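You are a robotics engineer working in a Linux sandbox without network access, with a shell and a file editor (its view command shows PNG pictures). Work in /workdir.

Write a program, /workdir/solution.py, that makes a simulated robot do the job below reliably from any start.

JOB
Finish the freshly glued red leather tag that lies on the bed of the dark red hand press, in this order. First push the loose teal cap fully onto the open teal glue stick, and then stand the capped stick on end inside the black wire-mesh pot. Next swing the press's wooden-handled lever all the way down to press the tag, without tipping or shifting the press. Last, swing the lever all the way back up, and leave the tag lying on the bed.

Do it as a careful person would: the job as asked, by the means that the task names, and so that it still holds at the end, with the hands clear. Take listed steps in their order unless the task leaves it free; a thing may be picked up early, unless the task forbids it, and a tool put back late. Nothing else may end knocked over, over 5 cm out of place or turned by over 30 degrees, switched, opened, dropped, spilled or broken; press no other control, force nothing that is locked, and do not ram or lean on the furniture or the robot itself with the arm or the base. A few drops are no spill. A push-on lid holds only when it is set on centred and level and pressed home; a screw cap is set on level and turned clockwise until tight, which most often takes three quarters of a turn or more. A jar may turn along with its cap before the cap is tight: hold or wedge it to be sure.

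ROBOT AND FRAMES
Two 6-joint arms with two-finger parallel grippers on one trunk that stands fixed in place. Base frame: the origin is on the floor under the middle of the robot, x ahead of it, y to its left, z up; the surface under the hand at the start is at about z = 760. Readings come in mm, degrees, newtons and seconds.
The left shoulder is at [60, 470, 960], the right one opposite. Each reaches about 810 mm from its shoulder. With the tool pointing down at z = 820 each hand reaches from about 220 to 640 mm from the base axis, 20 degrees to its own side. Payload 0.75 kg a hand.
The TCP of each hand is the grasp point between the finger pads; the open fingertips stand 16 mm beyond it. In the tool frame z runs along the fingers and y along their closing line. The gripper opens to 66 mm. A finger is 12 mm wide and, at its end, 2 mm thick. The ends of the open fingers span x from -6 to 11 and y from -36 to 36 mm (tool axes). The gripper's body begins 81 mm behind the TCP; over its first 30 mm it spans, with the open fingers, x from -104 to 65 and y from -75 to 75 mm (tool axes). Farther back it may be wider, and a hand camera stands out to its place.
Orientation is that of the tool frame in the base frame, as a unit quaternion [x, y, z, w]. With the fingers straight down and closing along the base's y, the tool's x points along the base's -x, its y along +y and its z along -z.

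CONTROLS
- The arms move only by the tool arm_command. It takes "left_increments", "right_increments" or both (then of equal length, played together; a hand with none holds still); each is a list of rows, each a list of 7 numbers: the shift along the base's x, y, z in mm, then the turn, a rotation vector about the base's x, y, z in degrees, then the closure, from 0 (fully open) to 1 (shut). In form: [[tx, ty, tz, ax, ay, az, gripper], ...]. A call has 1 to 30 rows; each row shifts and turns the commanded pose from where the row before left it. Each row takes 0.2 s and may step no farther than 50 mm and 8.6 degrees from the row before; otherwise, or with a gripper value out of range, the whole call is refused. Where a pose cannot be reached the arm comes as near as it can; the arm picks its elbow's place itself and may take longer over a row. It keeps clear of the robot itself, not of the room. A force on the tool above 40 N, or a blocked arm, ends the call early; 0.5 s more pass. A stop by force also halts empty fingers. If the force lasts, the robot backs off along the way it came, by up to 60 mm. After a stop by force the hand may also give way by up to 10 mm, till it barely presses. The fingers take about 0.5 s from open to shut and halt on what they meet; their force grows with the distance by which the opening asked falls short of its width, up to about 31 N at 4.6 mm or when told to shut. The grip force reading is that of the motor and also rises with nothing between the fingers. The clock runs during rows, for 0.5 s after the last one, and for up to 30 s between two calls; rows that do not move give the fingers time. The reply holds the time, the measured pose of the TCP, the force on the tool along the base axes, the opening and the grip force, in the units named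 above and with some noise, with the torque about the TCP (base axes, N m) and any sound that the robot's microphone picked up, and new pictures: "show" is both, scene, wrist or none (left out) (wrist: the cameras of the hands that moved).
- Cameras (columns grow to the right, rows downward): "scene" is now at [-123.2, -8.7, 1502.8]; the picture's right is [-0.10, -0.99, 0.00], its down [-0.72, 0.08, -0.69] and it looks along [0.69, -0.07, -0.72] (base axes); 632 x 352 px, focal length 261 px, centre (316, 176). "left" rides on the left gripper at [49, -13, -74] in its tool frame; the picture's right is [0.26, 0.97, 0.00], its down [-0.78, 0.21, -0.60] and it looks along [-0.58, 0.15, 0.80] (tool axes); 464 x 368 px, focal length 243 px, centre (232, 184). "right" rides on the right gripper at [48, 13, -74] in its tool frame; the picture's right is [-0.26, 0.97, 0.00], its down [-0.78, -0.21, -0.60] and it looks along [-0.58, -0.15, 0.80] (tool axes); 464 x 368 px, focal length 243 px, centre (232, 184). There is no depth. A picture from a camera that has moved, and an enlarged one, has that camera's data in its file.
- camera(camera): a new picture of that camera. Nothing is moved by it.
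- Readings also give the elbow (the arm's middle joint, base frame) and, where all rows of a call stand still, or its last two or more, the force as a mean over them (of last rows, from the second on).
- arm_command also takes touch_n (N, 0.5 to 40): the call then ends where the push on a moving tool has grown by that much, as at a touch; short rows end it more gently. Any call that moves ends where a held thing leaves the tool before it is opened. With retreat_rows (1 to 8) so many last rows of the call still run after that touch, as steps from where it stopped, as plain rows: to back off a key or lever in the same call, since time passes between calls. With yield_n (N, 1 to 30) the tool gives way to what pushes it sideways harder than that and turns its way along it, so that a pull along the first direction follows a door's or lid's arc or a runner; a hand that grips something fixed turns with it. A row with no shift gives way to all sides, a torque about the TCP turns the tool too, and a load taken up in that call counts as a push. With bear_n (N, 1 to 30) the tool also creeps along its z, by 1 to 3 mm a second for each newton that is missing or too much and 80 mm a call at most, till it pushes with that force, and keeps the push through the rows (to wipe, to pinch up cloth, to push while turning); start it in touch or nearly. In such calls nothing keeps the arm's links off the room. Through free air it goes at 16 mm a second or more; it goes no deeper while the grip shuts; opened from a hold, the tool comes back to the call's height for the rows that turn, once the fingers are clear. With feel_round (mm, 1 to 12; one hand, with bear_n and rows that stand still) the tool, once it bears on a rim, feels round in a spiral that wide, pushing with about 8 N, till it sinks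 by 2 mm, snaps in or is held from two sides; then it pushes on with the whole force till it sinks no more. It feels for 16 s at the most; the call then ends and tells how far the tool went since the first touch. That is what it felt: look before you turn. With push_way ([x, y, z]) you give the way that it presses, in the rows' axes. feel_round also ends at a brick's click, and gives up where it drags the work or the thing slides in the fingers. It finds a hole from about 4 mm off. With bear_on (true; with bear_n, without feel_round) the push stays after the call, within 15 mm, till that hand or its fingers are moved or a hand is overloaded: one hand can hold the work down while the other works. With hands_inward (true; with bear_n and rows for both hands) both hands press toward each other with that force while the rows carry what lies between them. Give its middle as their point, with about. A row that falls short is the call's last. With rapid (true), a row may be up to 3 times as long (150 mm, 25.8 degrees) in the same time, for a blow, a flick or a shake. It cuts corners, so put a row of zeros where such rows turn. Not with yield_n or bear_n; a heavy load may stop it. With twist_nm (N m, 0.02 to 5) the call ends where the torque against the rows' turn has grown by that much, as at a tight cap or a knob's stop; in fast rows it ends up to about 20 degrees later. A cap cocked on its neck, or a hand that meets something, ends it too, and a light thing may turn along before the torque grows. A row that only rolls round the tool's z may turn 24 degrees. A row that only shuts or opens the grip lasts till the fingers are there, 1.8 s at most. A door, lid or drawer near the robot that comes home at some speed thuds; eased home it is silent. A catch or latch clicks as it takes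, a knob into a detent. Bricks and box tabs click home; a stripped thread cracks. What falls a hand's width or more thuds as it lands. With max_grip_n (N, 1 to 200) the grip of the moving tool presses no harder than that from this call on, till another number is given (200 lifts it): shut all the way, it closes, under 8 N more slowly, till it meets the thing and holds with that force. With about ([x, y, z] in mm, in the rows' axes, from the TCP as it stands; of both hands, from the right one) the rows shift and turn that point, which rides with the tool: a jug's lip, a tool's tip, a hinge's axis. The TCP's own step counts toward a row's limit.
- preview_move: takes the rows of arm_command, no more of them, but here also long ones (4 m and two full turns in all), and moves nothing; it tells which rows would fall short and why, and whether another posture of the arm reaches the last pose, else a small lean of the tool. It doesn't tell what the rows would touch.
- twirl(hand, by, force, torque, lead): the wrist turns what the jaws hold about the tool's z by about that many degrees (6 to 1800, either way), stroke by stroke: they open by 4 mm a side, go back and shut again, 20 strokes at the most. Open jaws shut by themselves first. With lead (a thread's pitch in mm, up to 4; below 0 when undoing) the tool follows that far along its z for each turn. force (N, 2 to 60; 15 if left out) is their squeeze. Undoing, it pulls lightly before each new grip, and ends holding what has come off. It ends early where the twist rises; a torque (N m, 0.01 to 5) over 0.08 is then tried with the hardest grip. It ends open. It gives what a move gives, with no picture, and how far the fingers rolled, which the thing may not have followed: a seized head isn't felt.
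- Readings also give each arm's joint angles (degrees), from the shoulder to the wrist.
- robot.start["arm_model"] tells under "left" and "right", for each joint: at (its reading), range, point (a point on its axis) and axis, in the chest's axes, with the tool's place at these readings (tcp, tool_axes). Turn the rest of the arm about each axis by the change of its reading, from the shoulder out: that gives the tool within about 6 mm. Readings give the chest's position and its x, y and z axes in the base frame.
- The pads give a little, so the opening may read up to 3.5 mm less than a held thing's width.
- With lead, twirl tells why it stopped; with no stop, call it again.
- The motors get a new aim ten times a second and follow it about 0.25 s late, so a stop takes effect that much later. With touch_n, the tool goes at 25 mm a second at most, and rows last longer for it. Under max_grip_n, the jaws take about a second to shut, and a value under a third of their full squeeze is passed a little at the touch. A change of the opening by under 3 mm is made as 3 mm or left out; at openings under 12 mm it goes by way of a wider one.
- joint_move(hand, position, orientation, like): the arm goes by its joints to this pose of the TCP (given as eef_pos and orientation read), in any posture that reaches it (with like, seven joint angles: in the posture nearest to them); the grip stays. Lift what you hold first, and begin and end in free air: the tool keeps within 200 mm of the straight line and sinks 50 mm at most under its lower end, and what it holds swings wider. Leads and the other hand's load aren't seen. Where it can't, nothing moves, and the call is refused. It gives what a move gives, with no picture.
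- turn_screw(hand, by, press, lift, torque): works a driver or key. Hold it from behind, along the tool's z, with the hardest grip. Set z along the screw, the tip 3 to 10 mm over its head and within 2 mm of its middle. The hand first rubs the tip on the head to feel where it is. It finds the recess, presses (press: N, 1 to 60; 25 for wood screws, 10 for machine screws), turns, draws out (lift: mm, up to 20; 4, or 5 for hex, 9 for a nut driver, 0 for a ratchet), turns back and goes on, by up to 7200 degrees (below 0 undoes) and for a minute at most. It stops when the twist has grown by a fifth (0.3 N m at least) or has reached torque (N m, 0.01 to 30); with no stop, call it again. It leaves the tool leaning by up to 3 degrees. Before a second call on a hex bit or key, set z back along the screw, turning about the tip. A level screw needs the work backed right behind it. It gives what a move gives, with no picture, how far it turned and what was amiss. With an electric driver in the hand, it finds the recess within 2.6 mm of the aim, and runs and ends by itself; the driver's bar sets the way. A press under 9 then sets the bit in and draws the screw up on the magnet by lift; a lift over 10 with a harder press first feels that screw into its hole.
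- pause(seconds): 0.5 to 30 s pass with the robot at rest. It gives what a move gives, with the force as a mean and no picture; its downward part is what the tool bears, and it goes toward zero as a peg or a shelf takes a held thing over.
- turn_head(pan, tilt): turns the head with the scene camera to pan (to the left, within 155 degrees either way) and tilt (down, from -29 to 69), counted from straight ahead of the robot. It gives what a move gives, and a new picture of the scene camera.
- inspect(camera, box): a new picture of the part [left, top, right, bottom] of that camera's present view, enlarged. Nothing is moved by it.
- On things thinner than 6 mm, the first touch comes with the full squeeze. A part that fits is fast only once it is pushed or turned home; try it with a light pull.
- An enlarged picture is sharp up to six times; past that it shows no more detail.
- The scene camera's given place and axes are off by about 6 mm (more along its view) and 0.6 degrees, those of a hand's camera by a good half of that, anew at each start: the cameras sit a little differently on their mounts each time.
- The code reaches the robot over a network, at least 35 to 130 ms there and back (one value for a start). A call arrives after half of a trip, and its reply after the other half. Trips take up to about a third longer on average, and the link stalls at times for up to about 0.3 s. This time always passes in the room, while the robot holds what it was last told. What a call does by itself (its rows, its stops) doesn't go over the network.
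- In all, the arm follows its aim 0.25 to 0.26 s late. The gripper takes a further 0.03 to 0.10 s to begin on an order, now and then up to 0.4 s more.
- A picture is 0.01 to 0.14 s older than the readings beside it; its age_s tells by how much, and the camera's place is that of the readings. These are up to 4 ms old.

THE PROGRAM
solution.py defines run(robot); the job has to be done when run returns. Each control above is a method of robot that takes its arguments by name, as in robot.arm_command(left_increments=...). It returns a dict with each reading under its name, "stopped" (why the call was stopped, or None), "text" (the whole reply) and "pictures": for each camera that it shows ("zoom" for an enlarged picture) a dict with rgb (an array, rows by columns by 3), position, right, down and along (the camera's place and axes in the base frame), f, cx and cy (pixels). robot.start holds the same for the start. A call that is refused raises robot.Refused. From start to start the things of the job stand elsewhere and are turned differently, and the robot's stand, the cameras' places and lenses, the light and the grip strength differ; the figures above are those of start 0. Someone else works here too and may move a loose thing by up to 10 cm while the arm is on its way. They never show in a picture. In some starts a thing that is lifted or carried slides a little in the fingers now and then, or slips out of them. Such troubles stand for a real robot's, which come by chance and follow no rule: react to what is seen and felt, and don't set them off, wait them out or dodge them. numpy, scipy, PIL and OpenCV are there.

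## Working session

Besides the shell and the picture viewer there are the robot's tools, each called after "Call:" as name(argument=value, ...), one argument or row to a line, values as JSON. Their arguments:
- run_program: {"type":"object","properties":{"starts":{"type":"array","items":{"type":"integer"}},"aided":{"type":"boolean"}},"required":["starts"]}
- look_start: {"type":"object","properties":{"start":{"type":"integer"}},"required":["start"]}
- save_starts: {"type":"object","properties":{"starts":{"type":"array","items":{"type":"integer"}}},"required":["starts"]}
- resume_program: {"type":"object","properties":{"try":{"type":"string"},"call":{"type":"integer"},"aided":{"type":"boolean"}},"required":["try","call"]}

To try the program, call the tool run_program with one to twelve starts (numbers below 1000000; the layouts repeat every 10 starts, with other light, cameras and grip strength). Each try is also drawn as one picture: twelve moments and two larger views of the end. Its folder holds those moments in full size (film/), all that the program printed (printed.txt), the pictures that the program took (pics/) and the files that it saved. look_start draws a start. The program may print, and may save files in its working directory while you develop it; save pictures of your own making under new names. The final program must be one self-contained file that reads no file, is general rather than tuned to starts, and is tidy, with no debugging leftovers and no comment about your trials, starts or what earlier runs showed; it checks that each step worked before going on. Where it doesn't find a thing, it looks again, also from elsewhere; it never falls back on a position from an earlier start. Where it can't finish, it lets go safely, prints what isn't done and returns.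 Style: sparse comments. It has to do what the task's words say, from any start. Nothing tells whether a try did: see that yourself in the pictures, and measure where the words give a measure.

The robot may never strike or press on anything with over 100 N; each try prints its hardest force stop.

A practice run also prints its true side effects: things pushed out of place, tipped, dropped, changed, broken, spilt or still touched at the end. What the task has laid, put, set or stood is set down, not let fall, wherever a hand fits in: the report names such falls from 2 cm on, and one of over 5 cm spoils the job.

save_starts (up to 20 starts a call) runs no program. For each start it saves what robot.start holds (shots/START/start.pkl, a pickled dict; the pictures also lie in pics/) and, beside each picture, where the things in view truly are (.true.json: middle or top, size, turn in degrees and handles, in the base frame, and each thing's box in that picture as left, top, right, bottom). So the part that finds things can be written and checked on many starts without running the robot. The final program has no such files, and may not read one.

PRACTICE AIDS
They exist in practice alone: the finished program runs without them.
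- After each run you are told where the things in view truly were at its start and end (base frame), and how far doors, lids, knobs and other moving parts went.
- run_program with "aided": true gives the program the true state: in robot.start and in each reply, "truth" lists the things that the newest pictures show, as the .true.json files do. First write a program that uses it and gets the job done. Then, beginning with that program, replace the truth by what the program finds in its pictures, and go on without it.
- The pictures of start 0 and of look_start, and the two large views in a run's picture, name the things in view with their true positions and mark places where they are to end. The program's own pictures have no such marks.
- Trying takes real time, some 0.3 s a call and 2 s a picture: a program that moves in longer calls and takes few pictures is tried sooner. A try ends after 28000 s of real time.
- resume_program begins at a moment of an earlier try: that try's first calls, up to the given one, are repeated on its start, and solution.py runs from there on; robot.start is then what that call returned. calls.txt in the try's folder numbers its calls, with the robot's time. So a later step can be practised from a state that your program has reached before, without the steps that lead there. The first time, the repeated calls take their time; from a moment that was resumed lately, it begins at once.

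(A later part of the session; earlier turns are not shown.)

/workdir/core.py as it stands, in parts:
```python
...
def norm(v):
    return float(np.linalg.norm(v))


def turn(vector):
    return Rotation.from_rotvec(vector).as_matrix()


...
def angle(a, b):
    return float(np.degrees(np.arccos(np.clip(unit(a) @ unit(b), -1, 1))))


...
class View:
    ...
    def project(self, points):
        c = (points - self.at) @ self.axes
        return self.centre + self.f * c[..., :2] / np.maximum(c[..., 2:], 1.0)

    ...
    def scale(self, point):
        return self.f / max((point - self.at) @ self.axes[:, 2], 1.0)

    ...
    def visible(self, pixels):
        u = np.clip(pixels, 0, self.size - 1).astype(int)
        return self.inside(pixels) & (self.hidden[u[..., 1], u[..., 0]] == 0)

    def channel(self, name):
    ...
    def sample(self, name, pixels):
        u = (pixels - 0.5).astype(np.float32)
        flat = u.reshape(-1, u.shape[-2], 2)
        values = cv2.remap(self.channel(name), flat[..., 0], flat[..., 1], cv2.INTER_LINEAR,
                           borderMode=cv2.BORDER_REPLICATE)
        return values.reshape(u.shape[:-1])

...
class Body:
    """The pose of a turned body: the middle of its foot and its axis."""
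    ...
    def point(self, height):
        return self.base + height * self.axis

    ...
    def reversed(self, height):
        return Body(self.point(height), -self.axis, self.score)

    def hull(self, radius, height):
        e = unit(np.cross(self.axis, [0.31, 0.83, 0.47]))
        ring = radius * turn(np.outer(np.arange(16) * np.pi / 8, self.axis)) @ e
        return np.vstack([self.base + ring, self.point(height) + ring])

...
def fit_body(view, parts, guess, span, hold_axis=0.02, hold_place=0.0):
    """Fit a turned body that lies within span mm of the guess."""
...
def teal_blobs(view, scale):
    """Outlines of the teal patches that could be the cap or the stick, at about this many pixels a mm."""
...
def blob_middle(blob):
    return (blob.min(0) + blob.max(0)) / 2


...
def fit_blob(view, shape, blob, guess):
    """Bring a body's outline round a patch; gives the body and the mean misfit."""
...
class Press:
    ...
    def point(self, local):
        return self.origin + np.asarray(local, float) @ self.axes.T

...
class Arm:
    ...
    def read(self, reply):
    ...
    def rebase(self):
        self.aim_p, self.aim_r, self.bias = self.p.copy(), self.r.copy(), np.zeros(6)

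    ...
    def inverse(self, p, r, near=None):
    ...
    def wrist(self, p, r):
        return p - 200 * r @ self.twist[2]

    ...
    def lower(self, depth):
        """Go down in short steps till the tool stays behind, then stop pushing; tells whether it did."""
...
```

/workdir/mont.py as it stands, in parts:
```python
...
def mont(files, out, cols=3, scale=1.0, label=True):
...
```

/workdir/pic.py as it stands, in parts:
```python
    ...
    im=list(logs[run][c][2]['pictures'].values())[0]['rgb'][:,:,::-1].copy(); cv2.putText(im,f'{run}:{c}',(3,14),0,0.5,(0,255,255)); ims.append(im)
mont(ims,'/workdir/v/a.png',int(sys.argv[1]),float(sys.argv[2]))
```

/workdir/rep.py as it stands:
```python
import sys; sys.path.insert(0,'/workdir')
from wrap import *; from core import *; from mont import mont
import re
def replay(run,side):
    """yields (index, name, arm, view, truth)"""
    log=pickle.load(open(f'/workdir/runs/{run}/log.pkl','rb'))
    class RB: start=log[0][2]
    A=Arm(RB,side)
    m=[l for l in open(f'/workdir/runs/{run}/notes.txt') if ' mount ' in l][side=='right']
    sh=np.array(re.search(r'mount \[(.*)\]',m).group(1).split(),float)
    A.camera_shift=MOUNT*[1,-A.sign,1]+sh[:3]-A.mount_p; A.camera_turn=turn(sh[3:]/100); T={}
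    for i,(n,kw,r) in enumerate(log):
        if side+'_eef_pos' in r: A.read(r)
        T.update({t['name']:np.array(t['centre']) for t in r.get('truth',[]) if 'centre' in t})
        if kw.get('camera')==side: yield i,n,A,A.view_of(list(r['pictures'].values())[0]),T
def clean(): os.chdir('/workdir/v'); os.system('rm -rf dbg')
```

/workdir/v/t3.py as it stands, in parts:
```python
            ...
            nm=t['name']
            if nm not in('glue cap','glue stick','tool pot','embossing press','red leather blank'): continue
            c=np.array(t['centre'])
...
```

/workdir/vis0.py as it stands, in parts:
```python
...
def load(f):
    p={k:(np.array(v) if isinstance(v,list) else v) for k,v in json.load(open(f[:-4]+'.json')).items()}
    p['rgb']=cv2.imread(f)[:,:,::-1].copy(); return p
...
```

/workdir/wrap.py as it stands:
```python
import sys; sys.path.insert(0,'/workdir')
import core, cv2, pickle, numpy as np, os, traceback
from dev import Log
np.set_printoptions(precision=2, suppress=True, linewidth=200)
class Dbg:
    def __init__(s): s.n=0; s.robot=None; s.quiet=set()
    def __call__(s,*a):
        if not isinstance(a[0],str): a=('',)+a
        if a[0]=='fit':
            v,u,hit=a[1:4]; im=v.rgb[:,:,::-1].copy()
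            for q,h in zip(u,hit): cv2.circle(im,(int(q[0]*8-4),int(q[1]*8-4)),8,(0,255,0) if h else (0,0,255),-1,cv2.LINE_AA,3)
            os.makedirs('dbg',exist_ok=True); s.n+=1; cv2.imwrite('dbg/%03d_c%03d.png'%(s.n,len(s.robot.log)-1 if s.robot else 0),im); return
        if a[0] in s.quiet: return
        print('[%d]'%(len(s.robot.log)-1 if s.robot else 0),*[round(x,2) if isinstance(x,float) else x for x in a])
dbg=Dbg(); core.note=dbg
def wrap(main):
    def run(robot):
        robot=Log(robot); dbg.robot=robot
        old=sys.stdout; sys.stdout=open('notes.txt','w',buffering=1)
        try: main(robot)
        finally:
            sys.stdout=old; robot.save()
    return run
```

View /workdir/runs/009_start1/film.png

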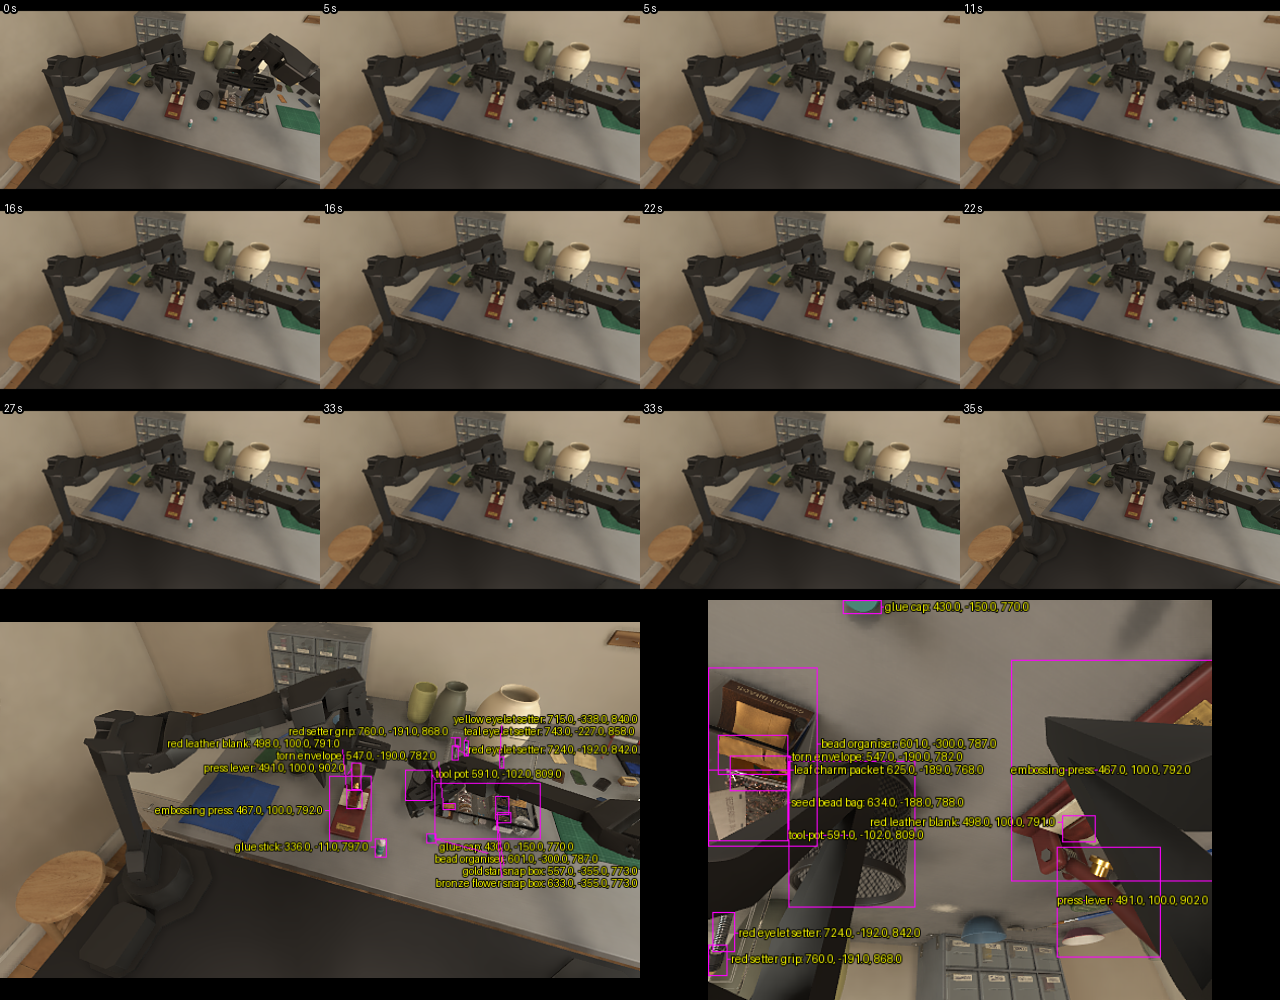

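```bash
cd /workdir
cat > v/t8.py <<'E'
import sys; sys.path.insert(0,'/workdir')
from rep import *
core.note=lambda *a:None
out=[]
for run,lo,hi in [('034_start200',0,135),('034_start203',0,160),('034_start205',0,27),('034_start208',0,25),('032_start53',0,26),('032_start56',0,27),('032_start61',0,26),('032_start55',0,30)]:
    notes={}
    for l in open(f'/workdir/runs/{run}/notes.txt'):
        m=re.match(r'\[(\d+)\] track cap \[(.*?)\] \[(.*?)\]',l)
        if m: notes[int(m[1])]=(np.array(m[2].split(),float),np.radians(np.array(m[3].split(),float)))
    log=pickle.load(open(f'/workdir/runs/{run}/log.pkl','rb')); tilt={}; t=0
    for i,(n,kw,r) in enumerate(log):
        for x in r.get('truth',[]):
            if x['name']=='glue cap': t=x['tilt']
        tilt[i]=t
    for side in('left','right'):
        for i,n,A,view,T in replay(run,side):
            if i in notes and lo<=i<=hi and T['glue cap'][2]<772:
                b,a=notes[i]; axis=np.r_[a,np.sqrt(max(1-a@a,0))]
                if tilt[i]==90: axis[2]=0
                g=Body(b,axis); bl=teal_blobs(view,view.scale(g.point(10)))
                if bl: g=fit_blob(view,CAP,min(bl,key=lambda b:norm(blob_middle(b)-view.centre)),g)[0]
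                view.cache={}
                out.append((run,i,tilt[i],view,g))
pickle.dump(out,open('/workdir/v/faces.pkl','wb')); print([(o[0][-3:],o[1],o[2]) for o in out])
E
python3 v/t8.py
cat > v/t9.py <<'E'
import sys; sys.path.insert(0,'/workdir')
from rep import *
core.note=lambda *a:None
ims=[]
for run,i,tilt,view,g in pickle.load(open('/workdir/v/faces.pkl','rb')):
    if (view.at-g.point(10))@g.axis<0: g=g.reversed(CAP_HEIGHT)
    cap=fit_body(view,SHELL,g,2,1.0)
    rs=np.arange(1,8.95,0.3)
    face=np.array([cap.hull(r,CAP_HEIGHT)[16:] for r in rs])
    sh=np.log(cv2.GaussianBlur(view.channel('shade'),(0,0),1.2)+10); view.cache['x']=sh
    s=view.sample('x',view.project(face)); vis=view.visible(view.project(face[-1]))
    ring=np.ptp(s[rs>6.9],axis=0)[vis]
    inner=s[rs<7.5]; P=np.c_[face[rs<7.5].reshape(-1,3)-cap.base,np.ones(inner.size)]
    res=inner.ravel()-P@np.linalg.lstsq(P,inner.ravel(),rcond=None)[0]
    view.cache['y']=cv2.GaussianBlur(view.channel('teal'),(0,0),1.2); tl=view.sample('y',view.project(face))[rs<7.5]
    print(run[-3:],i,tilt,'look %.0f score %.2f ring50 %.3f ring30 %.3f rough %.3f spread %.2f teal %.2f'%(angle(view.at-cap.point(20),cap.axis),cap.score,np.median(ring),np.percentile(ring,30),res.std(),np.ptp(np.percentile(inner,(10,90))),np.ptp(np.percentile(tl,(5,95)))/(np.percentile(tl,95)+5)))
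    if tilt:
        im=view.rgb[:,:,::-1].copy()
        for q in view.project(face[[-1,-7]].reshape(-1,3)): cv2.circle(im,(int(q[0]),int(q[1])),2,(0,0,255),-1)
        cv2.putText(im,f'{run[-3:]}:{i} {tilt}',(3,24),0,0.9,(0,255,255),2); ims.append(im)
mont(ims[:32],'/workdir/v/a.png',8,0.42)
E
python3 v/t9.py
```

```text
[('200', 104, 180), ('200', 105, 180), ('200', 114, 180), ('200', 115, 180), ('200', 124, 180), ('200', 125, 180), ('200', 134, 180), ('200', 135, 180), ('200', 11, 0), ('200', 14, 0), ('200', 16, 0), ('200', 21, 0), ('200', 41, 90), ('200', 46, 90), ('200', 48, 90), ('200', 52, 90), ('200', 57, 90), ('200', 62, 90), ('200', 67, 90), ('203', 11, 0), ('203', 13, 0), ('203', 16, 0), ('203', 21, 0), ('203', 50, 90), ('203', 55, 90), ('203', 58, 90), ('203', 61, 90), ('203', 65, 90), ('203', 92, 180), ('203', 94, 180), ('203', 99, 180), ('203', 104, 180), ('203', 107, 180), ('203', 142, 180), ('203', 144, 180), ('203', 148, 180), ('203', 153, 180), ('205', 11, 0), ('205', 15, 0), ('205', 19, 0), ('205', 23, 0), ('208', 11, 0), ('208', 14, 0), ('208', 16, 0), ('208', 21, 0), ('t53', 11, 0), ('t53', 13, 0), ('t53', 17, 0), ('t53', 22, 0), ('t56', 11, 0), ('t56', 13, 0), ('t56', 18, 0), ('t56', 23, 0), ('t61', 11, 0), ('t61', 13, 0), ('t61', 15, 0), ('t61', 20, 0), ('t61', 22, 0), ('t55', 11, 0), ('t55', 14, 0), ('t55', 18, 0), ('t55', 23, 0), ('t55', 28, 0)]
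200 104 180 look 50 score 0.42 ring50 0.798 ring30 0.157 rough 0.080 spread 0.29 teal 0.40
200 105 180 look 49 score 0.47 ring50 0.848 ring30 0.164 rough 0.077 spread 0.29 teal 0.40
200 114 180 look 49 score 0.43 ring50 0.792 ring30 0.168 rough 0.076 spread 0.30 teal 0.39
200 115 180 look 50 score 0.48 ring50 0.843 ring30 0.145 rough 0.075 spread 0.30 teal 0.40
200 124 180 look 11 score 0.18 ring50 0.355 ring30 0.165 rough 0.436 spread 1.24 teal 0.75
200 125 180 look 50 score 0.48 ring50 0.819 ring30 0.149 rough 0.072 spread 0.28 teal 0.40
200 134 180 look 49 score 0.47 ring50 0.783 ring30 0.163 rough 0.074 spread 0.29 teal 0.37
200 135 180 look 50 score 0.52 ring50 0.785 ring30 0.155 rough 0.076 spread 0.32 teal 0.40
200 11 0 look 25 score 0.98 ring50 0.007 ring30 0.005 rough 0.003 spread 0.01 teal 0.02
200 14 0 look 31 score 0.98 ring50 0.011 ring30 0.008 rough 0.011 spread 0.08 teal 0.12
200 16 0 look 37 score 0.98 ring50 0.020 ring30 0.015 rough 0.015 spread 0.17 teal 0.21
200 21 0 look 43 score 0.95 ring50 0.039 ring30 0.031 rough 0.023 spread 0.12 teal 0.17
200 41 90 look 66 score 0.85 ring50 0.074 ring30 0.027 rough 0.036 spread 0.25 teal 0.80
200 46 90 look 82 score 0.80 ring50 0.166 ring30 0.073 rough 0.062 spread 0.52 teal 0.77
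200 48 90 look 84 score 0.73 ring50 0.167 ring30 0.081 rough 0.083 spread 0.71 teal 0.72
200 52 90 look 89 score 0.88 ring50 0.028 ring30 0.016 rough 0.055 spread 0.19 teal 0.36
200 57 90 look 95 score 0.68 ring50 0.091 ring30 0.058 rough 0.061 spread 0.25 teal 0.25
200 62 90 look 95 score 0.67 ring50 0.072 ring30 0.030 rough 0.075 spread 0.19 teal 0.22
200 67 90 look 95 score 0.65 ring50 0.065 ring30 0.021 rough 0.076 spread 0.15 teal 0.22
203 11 0 look 30 score 0.97 ring50 0.008 ring30 0.008 rough 0.005 spread 0.02 teal 0.02
203 13 0 look 33 score 0.93 ring50 0.015 ring30 0.013 rough 0.005 spread 0.03 teal 0.04
203 16 0 look 39 score 0.95 ring50 0.025 ring30 0.016 rough 0.008 spread 0.05 teal 0.04
203 21 0 look 46 score 0.85 ring50 0.029 ring30 0.022 rough 0.011 spread 0.03 teal 0.04
203 50 90 look 61 score 0.75 ring50 0.417 ring30 0.069 rough 0.064 spread 0.23 teal 0.76
203 55 90 look 89 score 0.63 ring50 0.048 ring30 0.031 rough 0.039 spread 0.17 teal 0.33
203 58 90 look 89 score 0.78 ring50 0.020 ring30 0.011 rough 0.019 spread 0.07 teal 0.25
203 61 90 look 96 score 0.65 ring50 0.027 ring30 0.022 rough 0.034 spread 0.10 teal 0.12
203 65 90 look 89 score 0.58 ring50 0.050 ring30 0.037 rough 0.032 spread 0.11 teal 0.28
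203 92 180 look 53 score 0.80 ring50 0.146 ring30 0.087 rough 0.066 spread 0.70 teal 0.43
203 94 180 look 54 score 0.73 ring50 0.150 ring30 0.072 rough 0.089 spread 0.78 teal 0.47
203 99 180 look 60 score 0.72 ring50 0.170 ring30 0.113 rough 0.089 spread 0.50 teal 0.37
203 104 180 look 67 score 0.65 ring50 0.162 ring30 0.117 rough 0.081 spread 0.35 teal 0.25
203 107 180 look 66 score 0.72 ring50 0.162 ring30 0.131 rough 0.083 spread 0.36 teal 0.26
203 142 180 look 32 score 0.77 ring50 0.260 ring30 0.143 rough 0.142 spread 0.70 teal 0.70
203 144 180 look 34 score 0.72 ring50 0.248 ring30 0.131 rough 0.147 spread 0.79 teal 0.63
203 148 180 look 40 score 0.68 ring50 0.201 ring30 0.139 rough 0.136 spread 0.86 teal 0.55
203 153 180 look 48 score 0.68 ring50 0.072 ring30 0.061 rough 0.101 spread 0.89 teal 0.52
205 11 0 look 30 score 0.95 ring50 0.020 ring30 0.017 rough 0.007 spread 0.02 teal 0.04
205 15 0 look 31 score 0.97 ring50 0.020 ring30 0.016 rough 0.008 spread 0.04 teal 0.05
205 19 0 look 35 score 0.97 ring50 0.025 ring30 0.020 rough 0.010 spread 0.05 teal 0.07
205 23 0 look 40 score 0.97 ring50 0.028 ring30 0.019 rough 0.017 spread 0.05 teal 0.08
208 11 0 look 32 score 0.97 ring50 0.011 ring30 0.010 rough 0.006 spread 0.05 teal 0.07
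208 14 0 look 31 score 0.98 ring50 0.012 ring30 0.011 rough 0.011 spread 0.09 teal 0.14
208 16 0 look 36 score 1.00 ring50 0.025 ring30 0.018 rough 0.016 spread 0.16 teal 0.21
208 21 0 look 43 score 0.95 ring50 0.038 ring30 0.024 rough 0.022 spread 0.13 teal 0.21
t53 11 0 look 28 score 0.98 ring50 0.006 ring30 0.005 rough 0.003 spread 0.01 teal 0.01
t53 13 0 look 33 score 0.98 ring50 0.011 ring30 0.009 rough 0.011 spread 0.10 teal 0.12
t53 17 0 look 38 score 0.98 ring50 0.028 ring30 0.017 rough 0.015 spread 0.16 teal 0.18
t53 22 0 look 46 score 1.00 ring50 0.037 ring30 0.033 rough 0.019 spread 0.15 teal 0.19
t56 11 0 look 25 score 0.95 ring50 0.010 ring30 0.009 rough 0.005 spread 0.01 teal 0.03
t56 13 0 look 30 score 0.98 ring50 0.015 ring30 0.011 rough 0.008 spread 0.10 teal 0.11
t56 18 0 look 35 score 0.98 ring50 0.028 ring30 0.018 rough 0.011 spread 0.16 teal 0.16
t56 23 0 look 41 score 0.88 ring50 0.021 ring30 0.018 rough 0.015 spread 0.16 teal 0.16
t61 11 0 look 30 score 0.98 ring50 0.007 ring30 0.006 rough 0.005 spread 0.03 teal 0.05
t61 13 0 look 32 score 1.00 ring50 0.010 ring30 0.006 rough 0.013 spread 0.10 teal 0.14
t61 15 0 look 39 score 1.00 ring50 0.025 ring30 0.022 rough 0.015 spread 0.22 teal 0.28
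t61 20 0 look 45 score 0.97 ring50 0.040 ring30 0.030 rough 0.024 spread 0.22 teal 0.29
t61 22 0 look 45 score 0.98 ring50 0.044 ring30 0.033 rough 0.025 spread 0.19 teal 0.25
t55 11 0 look 23 score 0.95 ring50 0.012 ring30 0.010 rough 0.005 spread 0.01 teal 0.03
t55 14 0 look 31 score 0.97 ring50 0.014 ring30 0.012 rough 0.009 spread 0.06 teal 0.07
t55 18 0 look 38 score 0.98 ring50 0.019 ring30 0.014 rough 0.014 spread 0.13 teal 0.16
t55 23 0 look 44 score 0.95 ring50 0.027 ring30 0.021 rough 0.022 spread 0.11 teal 0.16
t55 28 0 look 44 score 1.00 ring50 0.038 ring30 0.024 rough 0.020 spread 0.12 teal 0.17
```

View /workdir/v/a.png

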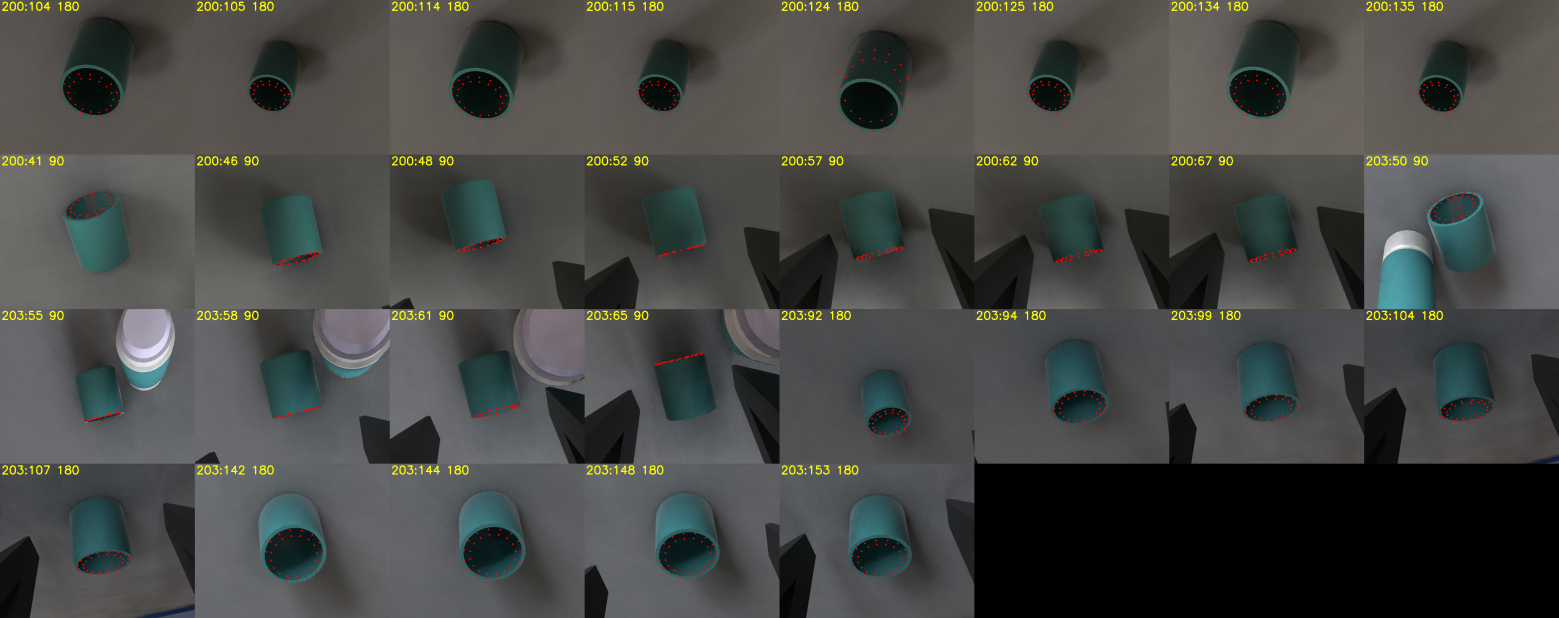

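```bash
cd /workdir && python3 - <<'E'
import pickle,numpy as np,glob,re
for run,rng in (('034_start200',range(93,97)),('034_start203',range(82,87)),('034_start208',range(215,222))):
    log=pickle.load(open(f'/workdir/runs/{run}/log.pkl','rb')); print(run)
    for i in rng:
        n,kw,r=log[i]
        if 'right_eef_pos' in r:
            rows=np.array(kw.get('right_increments',[[0]*7]))
            print(i,n,len(rows),np.round(rows[:,:6].sum(0),1),r['right_eef_pos'],r['right_joint angles'],r['stopped'],{k:v for k,v in r.items() if not k.startswith(('left','right','chest','pictures','truth','text','head','clock','stopped')) and v})
log=pickle.load(open(f'/workdir/runs/034_start200/log.pkl','rb')); print(log[94][2]['text'][:900])
for name in ('cap','open stick','capped stick'):
    out=[]
    for d in sorted(sum((glob.glob(f'runs/{a}*') for a in ('026','028','032','035')),[])):
        s=[np.mean([float(x) for x in re.findall(r'\[(.*?)\]',l)[-1].split()]) for l in open(d+'/notes.txt') if '] track '+name+' [' in l]
        out.append('%.2f'%min(s) if s else '-')
    print(name,' '.join(out))
E
```

```text
034_start200
93 arm_command 5 [ 1.2  1.4 29.6 -0.9  0.3 -0.2] [290.1, 196.7, 831.1] [71.2, 55.8, 0.0, 55.7, -2.6, 22.2, 2.7] None {}
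94 joint_move 1 [0 0 0 0 0 0] [289.6, 195.7, 827.1] [71.2, 56.2, 0.0, 55.7, -2.6, 22.4, 2.6] None {}
95 arm_command 9 [ 0.4  0.5 70.2  0.5 -0.2  0.2] [289.0, 190.2, 855.2] [71.2, 53.4, 0.0, 54.0, -2.4, 29.8, 2.2] None {}
96 joint_move 1 [0 0 0 0 0 0] [288.1, 189.1, 851.0] [71.2, 53.7, 0.0, 54.0, -2.3, 30.0, 2.2] None {}
034_start203
82 joint_move 1 [0 0 0 0 0 0] [287.5, 196.4, 810.3] [71.5, 57.2, 0.0, 58.1, -3.9, 16.7, 3.9] None {}
83 arm_command 9 [ 0.8  0.5 69.4  0.4 -0.1 -0.1] [286.4, 190.9, 841.7] [71.4, 53.5, 0.0, 57.8, -3.0, 23.3, 2.8] None {}
84 joint_move 1 [0 0 0 0 0 0] [285.3, 188.2, 833.0] [71.4, 54.1, 0.0, 57.8, -3.0, 24.0, 2.8] None {}
85 arm_command 28 [ -26.4 -520.9  258.3  -34.4   33.7  -48.2] [258.8, -328.8, 1089.6] [35.7, -19.4, 0.0, 104.3, -0.5, 98.4, 15.3] None {}
86 turn_head 1 [0 0 0 0 0 0] [259.6, -329.6, 1090.2] [35.5, -19.4, 0.0, 104.2, -0.5, 98.4, 15.1] None {}
034_start208
215 arm_command 1 [-0.5 -0.3 -1.9 -0.   0.6  1.3] [352.9, -44.1, 784.0] [58.1, 60.6, 0.0, 45.5, -6.7, 92.2, -22.1] None {'stops so far': '1, the hardest at 40 N'}
216 arm_command 1 [-1.6 -1.9 -3.2 -0.5  0.2 -0.3] [353.0, -44.0, 783.9] [58.1, 60.6, 0.0, 45.5, -6.7, 92.2, -22.1] None {'stops so far': '1, the hardest at 40 N'}
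218 arm_command 1 [ 2.9  3.5 11.3  1.6 -0.2  1.4] [353.1, -44.2, 784.2] [58.0, 60.5, 0.0, 45.7, -6.7, 92.1, -22.7] None {'stops so far': '1, the hardest at 40 N'}
219 arm_command 1 [ -4.4  -3.9 -16.9  -1.6   0.8  -0.2] [353.6, -44.2, 784.1] [58.1, 60.5, 0.0, 45.6, -6.8, 92.1, -22.9] None {'stops so far': '1, the hardest at 40 N'}
220 arm_command 1 [-2.2 -1.4 -2.8 -0.4  0.3  0.1] [353.6, -44.1, 784.0] [58.1, 60.6, 0.0, 45.6, -6.9, 92.1, -22.9] None {'stops so far': '1, the hardest at 40 N'}
221 joint_move 1 [0 0 0 0 0 0] [354.1, -44.7, 784.1] [58.1, 60.5, 0.0, 45.6, -7.1, 92.2, -22.5] None {'stops so far': '1, the hardest at 40 N'}
clock: 118.3
left_eef_pos: [260.6, 332.5, 1102.6]
left_orientation: [0.174, 0.985, -0.005, -0.004]
left_wrist_force: [-0.8, 0.0, 0.5]
left_moment: [0.03, -0.01, 0.01]
left_finger_gap: 66.0
left_grasp_force: 0.1
left_joint angles: [33.9, -21.3, 0.0, 103.4, 0.7, 98.1, 13.8]
left_elbow: [15.9, 500.0, 1261.1]
right_eef_pos: [289.6, 195.7, 827.1]
right_orientation: [-0.532, 0.752, 0.221, 0.321]
right_wrist_force: [2.6, 5.6, 5.5]
right_moment: [-0.29, 0.14, -0.02]
right_finger_gap: 44.7
right_grasp_force: 0.1
right_joint angles: [71.2, 56.2, 0.0, 55.7, -2.6, 22.4, 2.6]
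right_elbow: [150.9, -202.9, 1077.9]
chest position: [0.1, 0.1, 960.0]
chest axes: [[1.0, 0.0, 0.0], [0.0, 1.0, 0.0], [0.0, 0.0, 1.0]]
head pan, tilt: [-0.1, 50.1]
cap 0.67 0.83 0.77 0.78 0.75 0.80 0.85 0.82 0.72 0.76 0.80 0.87 0.79 0.80 0.85 0.88 0.83 0.87 0.87 0.82 0.80 0.71 0.84 0.80
open stick 0.79 0.80 0.82 0.80 0.79 0.93 0.79 0.81 0.82 0.79 0.87 0.84 0.80 0.81 0.86 0.92 0.86 0.83 0.80 0.83 0.95 0.80 0.82 0.89
capped stick 0.63 0.85 0.67 0.86 0.28 0.65 0.76 0.85 0.67 0.76 0.64 0.67 0.90 0.86 0.84 0.85 0.82 0.93 0.91 0.72 0.86 0.80 0.83 0.85
```

```bash
cd /workdir && cat > v/t10.py <<'E'
import sys; sys.path.insert(0,'/workdir')
from rep import *
np.set_printoptions(precision=1,suppress=True,linewidth=200)
log=pickle.load(open(f'/workdir/runs/{sys.argv[1]}/log.pkl','rb')); s=sys.argv[2]
class RB: start=log[0][2]
A=Arm(RB,s)
for i,(n,kw,r) in enumerate(log[1:int(sys.argv[4])],1):
    if n=='joint_move' and kw['hand']==s: A.rebase(); A.read(r)
    elif n=='arm_command' and s+'_increments' in kw:
        A.read(r)
        for row in kw[s+'_increments']:
            A.aim_p=A.aim_p+row[:3]; A.aim_r=turn(np.radians(row[3:6]))@A.aim_r
        if r['stopped']: A.rebase()
    else: continue
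    if i>=int(sys.argv[3]): print(i,n[:5],'p',A.p,'lag',A.aim_p-A.p,'dq',np.degrees(A.inverse(A.aim_p,A.aim_r)-A.inverse(A.p,A.r)),'F',A.force,r.get('clock'))
E
python3 v/t10.py 034_start200 right 72 98; python3 v/t10.py 034_start203 right 71 85
```

```text
72 arm_c p [ 374.2 -107.4  867.1] lag [ 4.1  3.1 20.8] dq [ 0.  -2.3 -0.3 -0.4  0.   0.1] F [14.  16.2 -3.4] 93.5
73 arm_c p [288.9 189.1 827.6] lag [ 0.2  7.  10.4] dq [ 0.1  0.1 -1.5  0.2 -0.1 -0.3] F [ -7.9 -24.9   4.9] 97.5
74 arm_c p [287.5 196.8 806.8] lag [ 0.8  6.3 11.1] dq [ 0.1 -0.2 -0.8 -0.2 -0.9  0. ] F [ -9.1 -24.7   5.6] 98.9
75 arm_c p [288.6 196.5 805.8] lag [ 2.5  6.4 29.3] dq [-0.  -2.3  0.2 -0.1 -0.9 -0.4] F [ 8.2 23.2 -4.2] 99.7
76 arm_c p [288.7 197.  801.5] lag [ 1.9  4.3 11. ] dq [-0.  -0.6 -0.2 -0.3 -0.9  0.4] F [ -7.5 -24.9   6.8] 100.5
77 arm_c p [288.7 197.7 800.9] lag [1.9 3.6 8.6] dq [-0.  -0.4 -0.3 -0.5 -0.7  0.6] F [ -3.7 -12.1   4.2] 101.3
78 arm_c p [289.1 197.8 799.3] lag [1.5 3.5 7.2] dq [-0.  -0.2 -0.4 -0.  -0.6  0.1] F [-1.5 -8.8  5.8] 102.1
79 arm_c p [289.2 198.7 799.3] lag [1.4 2.6 4.2] dq [-0.  -0.  -0.4 -0.2 -0.4  0.3] F [1.7 1.6 5.3] 102.9
80 arm_c p [289.3 197.8 794.8] lag [1.3 3.5 5.7] dq [-0.  -0.1 -0.4  0.1 -0.7 -0.1] F [-1.6 -8.   5.5] 103.7
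81 arm_c p [288.9 197.2 789.4] lag [1.7 4.1 8.1] dq [-0.  -0.2 -0.5  0.2 -0.7 -0.2] F [ -5.  -11.9   5.4] 104.5
82 arm_c p [289.1 197.  786.8] lag [1.5 4.4 7.6] dq [ 0.  -0.1 -0.7 -0.3 -0.5  0.3] F [ -3.5 -12.    5.5] 105.3
83 arm_c p [288.4 196.3 781.3] lag [ 2.2  5.1 10.1] dq [-0.  -0.3 -0.7 -0.4 -0.6  0.4] F [ -6.5 -21.4   6.4] 106.1
84 arm_c p [288.7 196.3 779.5] lag [1.9 5.1 8.9] dq [-0.  -0.2 -0.6 -0.1 -0.8  0.2] F [ -7.9 -25.    8.6] 106.9
85 arm_c p [288.8 197.2 779.2] lag [1.8 4.2 6.2] dq [ 0.   0.  -0.7 -0.5 -0.5  0.5] F [ -6.7 -18.3   7.2] 107.7
86 arm_c p [288.9 197.9 779.1] lag [1.7 3.5 3.3] dq [-0.1  0.3 -0.9  0.3 -0.3 -0.3] F [ -6.6 -21.7  10.3] 108.5
87 arm_c p [289.  198.1 778.8] lag [ 1.8  5.4 19. ] dq [ 0.  -1.4 -0.2 -0.3 -0.2  0.1] F [ 7.2 21.  -0.6] 109.3
88 arm_c p [288.7 198.4 779.1] lag [ 2.1  5.1 18.7] dq [ 0.  -1.3 -0.3 -0.5 -0.1 -0. ] F [ 1.8  7.5 -0.7] 111.5
89 arm_c p [288.7 198.3 779. ] lag [ 2.1  5.2 18.8] dq [ 0.1 -1.3 -0.4 -1.   0.   0.6] F [ 2.3  8.9 -0.6] 112.5
90 arm_c p [288.3 194.5 774.1] lag [ 2.4  9.9 39.5] dq [ 0.  -3.1 -0.2  0.3 -0.2 -0.4] F [  9.8  28.6 -10.7] 113.3
91 arm_c p [289.6 197.8 794.3] lag [ 1.8  8.7 38.1] dq [ 0.  -2.9 -0.   0.5 -0.5 -0.7] F [  9.6  29.8 -10. ] 114.7
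92 arm_c p [287.5 197.7 808.8] lag [ 3.6  7.8 37.8] dq [-0.  -2.8 -0.3 -0.7 -0.4  0.5] F [ 9.2 30.  -8.7] 115.9
93 arm_c p [290.1 196.7 831.1] lag [ 2.1 10.2 45. ] dq [-0.  -2.9 -1.3  1.1  0.  -1.2] F [-0.3 -2.2 -9.3] 117.5
94 joint p [289.6 195.7 827.1] lag [0.5 1.  4. ] dq [ 0.  -0.3 -0.  -0.2 -0.2  0.3] F [2.6 5.6 5.5] 118.3
95 arm_c p [289.  190.2 855.2] lag [ 1.5  7.  46.1] dq [ 0.  -3.4 -0.5  0.4 -0.1 -0.3] F [ 0.3  1.5 -8.9] 120.8
96 joint p [288.1 189.1 851. ] lag [0.9 1.1 4.2] dq [-0.1 -0.2 -0.3  0.1  0.  -0.2] F [1.3 4.7 5.1] 121.6
97 arm_c p [ 260.  -329.4 1090.5] lag [ 0.  -0.6  9.5] dq [-0.1 -1.3 -0.8  0.  -0.1 -0.2] F [-0.2  2.3 -8.8] 127.8
71 arm_c p [290.3 198.2 831.5] lag [-0.1  1.2  6.7] dq [ 0.1 -0.7  0.5 -0.4 -0.7  0.6] F [1.8 3.5 5.3] 98.6
72 arm_c p [290.1 198.7 806. ] lag [ 2.1  2.8 12.3] dq [-0.  -1.   0.2 -0.6 -0.7  0.7] F [ -7.  -18.4   5.8] 100.2
73 arm_c p [290.8 198.3 802.4] lag [ 0.1  5.7 36.8] dq [ 0.1 -3.6  1.7 -0.5 -1.9  0.7] F [ 9.  23.  -7.2] 101.0
74 arm_c p [288.7 196.1 800.2] lag [ 0.4  7.3 41.3] dq [ 0.1 -3.7  1.1 -0.3 -1.2  0.4] F [ 7.2 26.3 -9.3] 101.8
75 arm_c p [289.  197.  801.4] lag [ 1.4  5.2 18.4] dq [ 0.1 -1.3 -0.  -1.  -0.8  1.3] F [ -3.1 -11.5   2.8] 102.6
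76 arm_c p [289.5 198.6 803.6] lag [ 0.9  3.6 13.2] dq [ 0.  -1.   0.4 -0.8 -1.2  1. ] F [ -5.6 -21.6   6. ] 103.4
77 arm_c p [289.6 198.2 803.1] lag [ 1.4  6.4 32.2] dq [ 0.  -2.7  0.6  0.1 -1.2  0.1] F [ 3.9  9.4 -4.8] 104.3
78 arm_c p [290.1 198.9 803.6] lag [ 0.9  5.7 31.7] dq [ 0.  -2.7  0.4  0.9 -0.5 -0.8] F [ 6.6 17.5 -5.6] 105.5
79 arm_c p [290.  198.8 803.6] lag [ 1.   5.8 31.7] dq [-0.  -2.7  0.4  0.9 -0.4 -0.8] F [ 5.6 16.2 -5.9] 106.5
80 arm_c p [290.4 198.7 810.5] lag [ 0.8  6.  40.4] dq [ 0.  -3.7  1.1  0.3 -1.2  0. ] F [ 9.3 25.6 -8.8] 107.3
81 arm_c p [287.9 197.7 815.1] lag [ 2.8  8.3 46. ] dq [ 0.  -3.6  0.  -0.7 -0.5  0.9] F [ 0.8  0.8 -8.1] 108.2
82 joint p [287.5 196.4 810.3] lag [0.4 1.3 4.8] dq [-0.  -0.4  0.1  0.3 -0.4 -0.5] F [0.  3.8 3.9] 109.1
83 arm_c p [286.4 190.9 841.7] lag [ 2.3  7.3 42.8] dq [-0.  -3.1 -0.7  0.4  0.2 -0.4] F [ 3.1 12.7 -7.7] 111.5
84 joint p [285.3 188.2 833. ] lag [1.1 2.7 8.7] dq [-0.  -0.6 -0.   0.  -0.6 -0.1] F [ -6.3 -18.2   3. ] 112.4
```

```bash
cd /workdir && cat > v/t11.py <<'E'
import sys; sys.path.insert(0,'/workdir')
from rep import *
import glob
D=[]
for d in sorted(sum((glob.glob(f'/workdir/runs/{a}*') for a in ('028','032','035')),[])):
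    log=pickle.load(open(d+'/log.pkl','rb'))
    class RB: start=log[0][2]
    for s in('left','right'):
        A=Arm(RB,s); ok=True
        for i,(n,kw,r) in enumerate(log[1:],1):
            if n=='joint_move' and kw['hand']==s: A.rebase(); A.read(r)
            elif n=='arm_command' and s+'_increments' in kw:
                q0=A.q.copy(); A.read(r); qa=None
                for row in kw[s+'_increments']:
                    if np.abs(row[:6]).sum()>0: prev=(A.aim_p,A.aim_r); qa=1
                    A.aim_p=A.aim_p+row[:3]; A.aim_r=turn(np.radians(row[3:6]))@A.aim_r
                if r['stopped']: A.rebase(); continue
                if not qa or 'bear_n' in kw or 8<A.gap<16: continue
                aim=A.inverse(A.aim_p,A.aim_r); last=aim-A.inverse(*prev)
                D.append((d[-3:]+s[0],norm((A.wrist(A.p,A.r)-A.shoulder)[:2]),np.degrees(A.q-q0),np.degrees(last),np.degrees(aim-A.inverse(A.p,A.r))))
for j in (0,1,2):
  for lo,hi in((100,300),(300,400),(400,450),(450,500),(500,540),(540,600)):
    row=[]
    for sg in(1,-1):
        v=[x[4][j] for x in D if lo<x[1]<=hi and sg*x[2][j]>0.7 and sg*x[3][j]>0.1]
        row.append((len(v),round(np.mean(v),2) if v else 0,round(np.std(v),2) if v else 0))
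    print(j,lo,hi,[tuple(map(float,r)) for r in row],'half %.2f'%((row[0][1]-row[1][1])/2))
E
python3 v/t11.py
```

```text
0 100 300 [(3.0, 0.56, 0.02), (70.0, 0.14, 0.65)] half 0.21
0 300 400 [(10.0, 0.32, 0.2), (0.0, 0.0, 0.0)] half 0.16
0 400 450 [(29.0, 0.4, 0.29), (19.0, -0.04, 0.27)] half 0.22
0 450 500 [(21.0, 0.44, 0.21), (10.0, 0.02, 0.18)] half 0.21
0 500 540 [(7.0, 0.18, 0.32), (24.0, 0.11, 0.18)] half 0.03
0 540 600 [(0.0, 0.0, 0.0), (4.0, 0.24, 0.09)] half -0.12
1 100 300 [(0.0, 0.0, 0.0), (77.0, -1.1, 0.42)] half 0.55
1 300 400 [(11.0, 0.9, 0.23), (1.0, -1.02, 0.0)] half 0.96
1 400 450 [(76.0, 0.91, 0.38), (35.0, -1.53, 0.19)] half 1.22
1 450 500 [(66.0, 0.89, 0.43), (24.0, -1.51, 0.39)] half 1.20
1 500 540 [(88.0, 0.53, 0.59), (48.0, -2.05, 0.41)] half 1.29
1 540 600 [(63.0, 0.52, 0.72), (50.0, -2.16, 0.56)] half 1.34
2 100 300 [(60.0, 1.51, 0.92), (0.0, 0.0, 0.0)] half 0.76
2 300 400 [(1.0, -0.25, 0.0), (3.0, -1.16, 0.37)] half 0.45
2 400 450 [(32.0, 0.08, 0.66), (79.0, -0.81, 0.67)] half 0.45
2 450 500 [(17.0, -0.47, 0.71), (79.0, -1.21, 0.72)] half 0.37
2 500 540 [(61.0, 0.3, 0.82), (78.0, -0.73, 1.14)] half 0.52
2 540 600 [(56.0, -0.27, 1.07), (60.0, -0.93, 1.31)] half 0.33
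```

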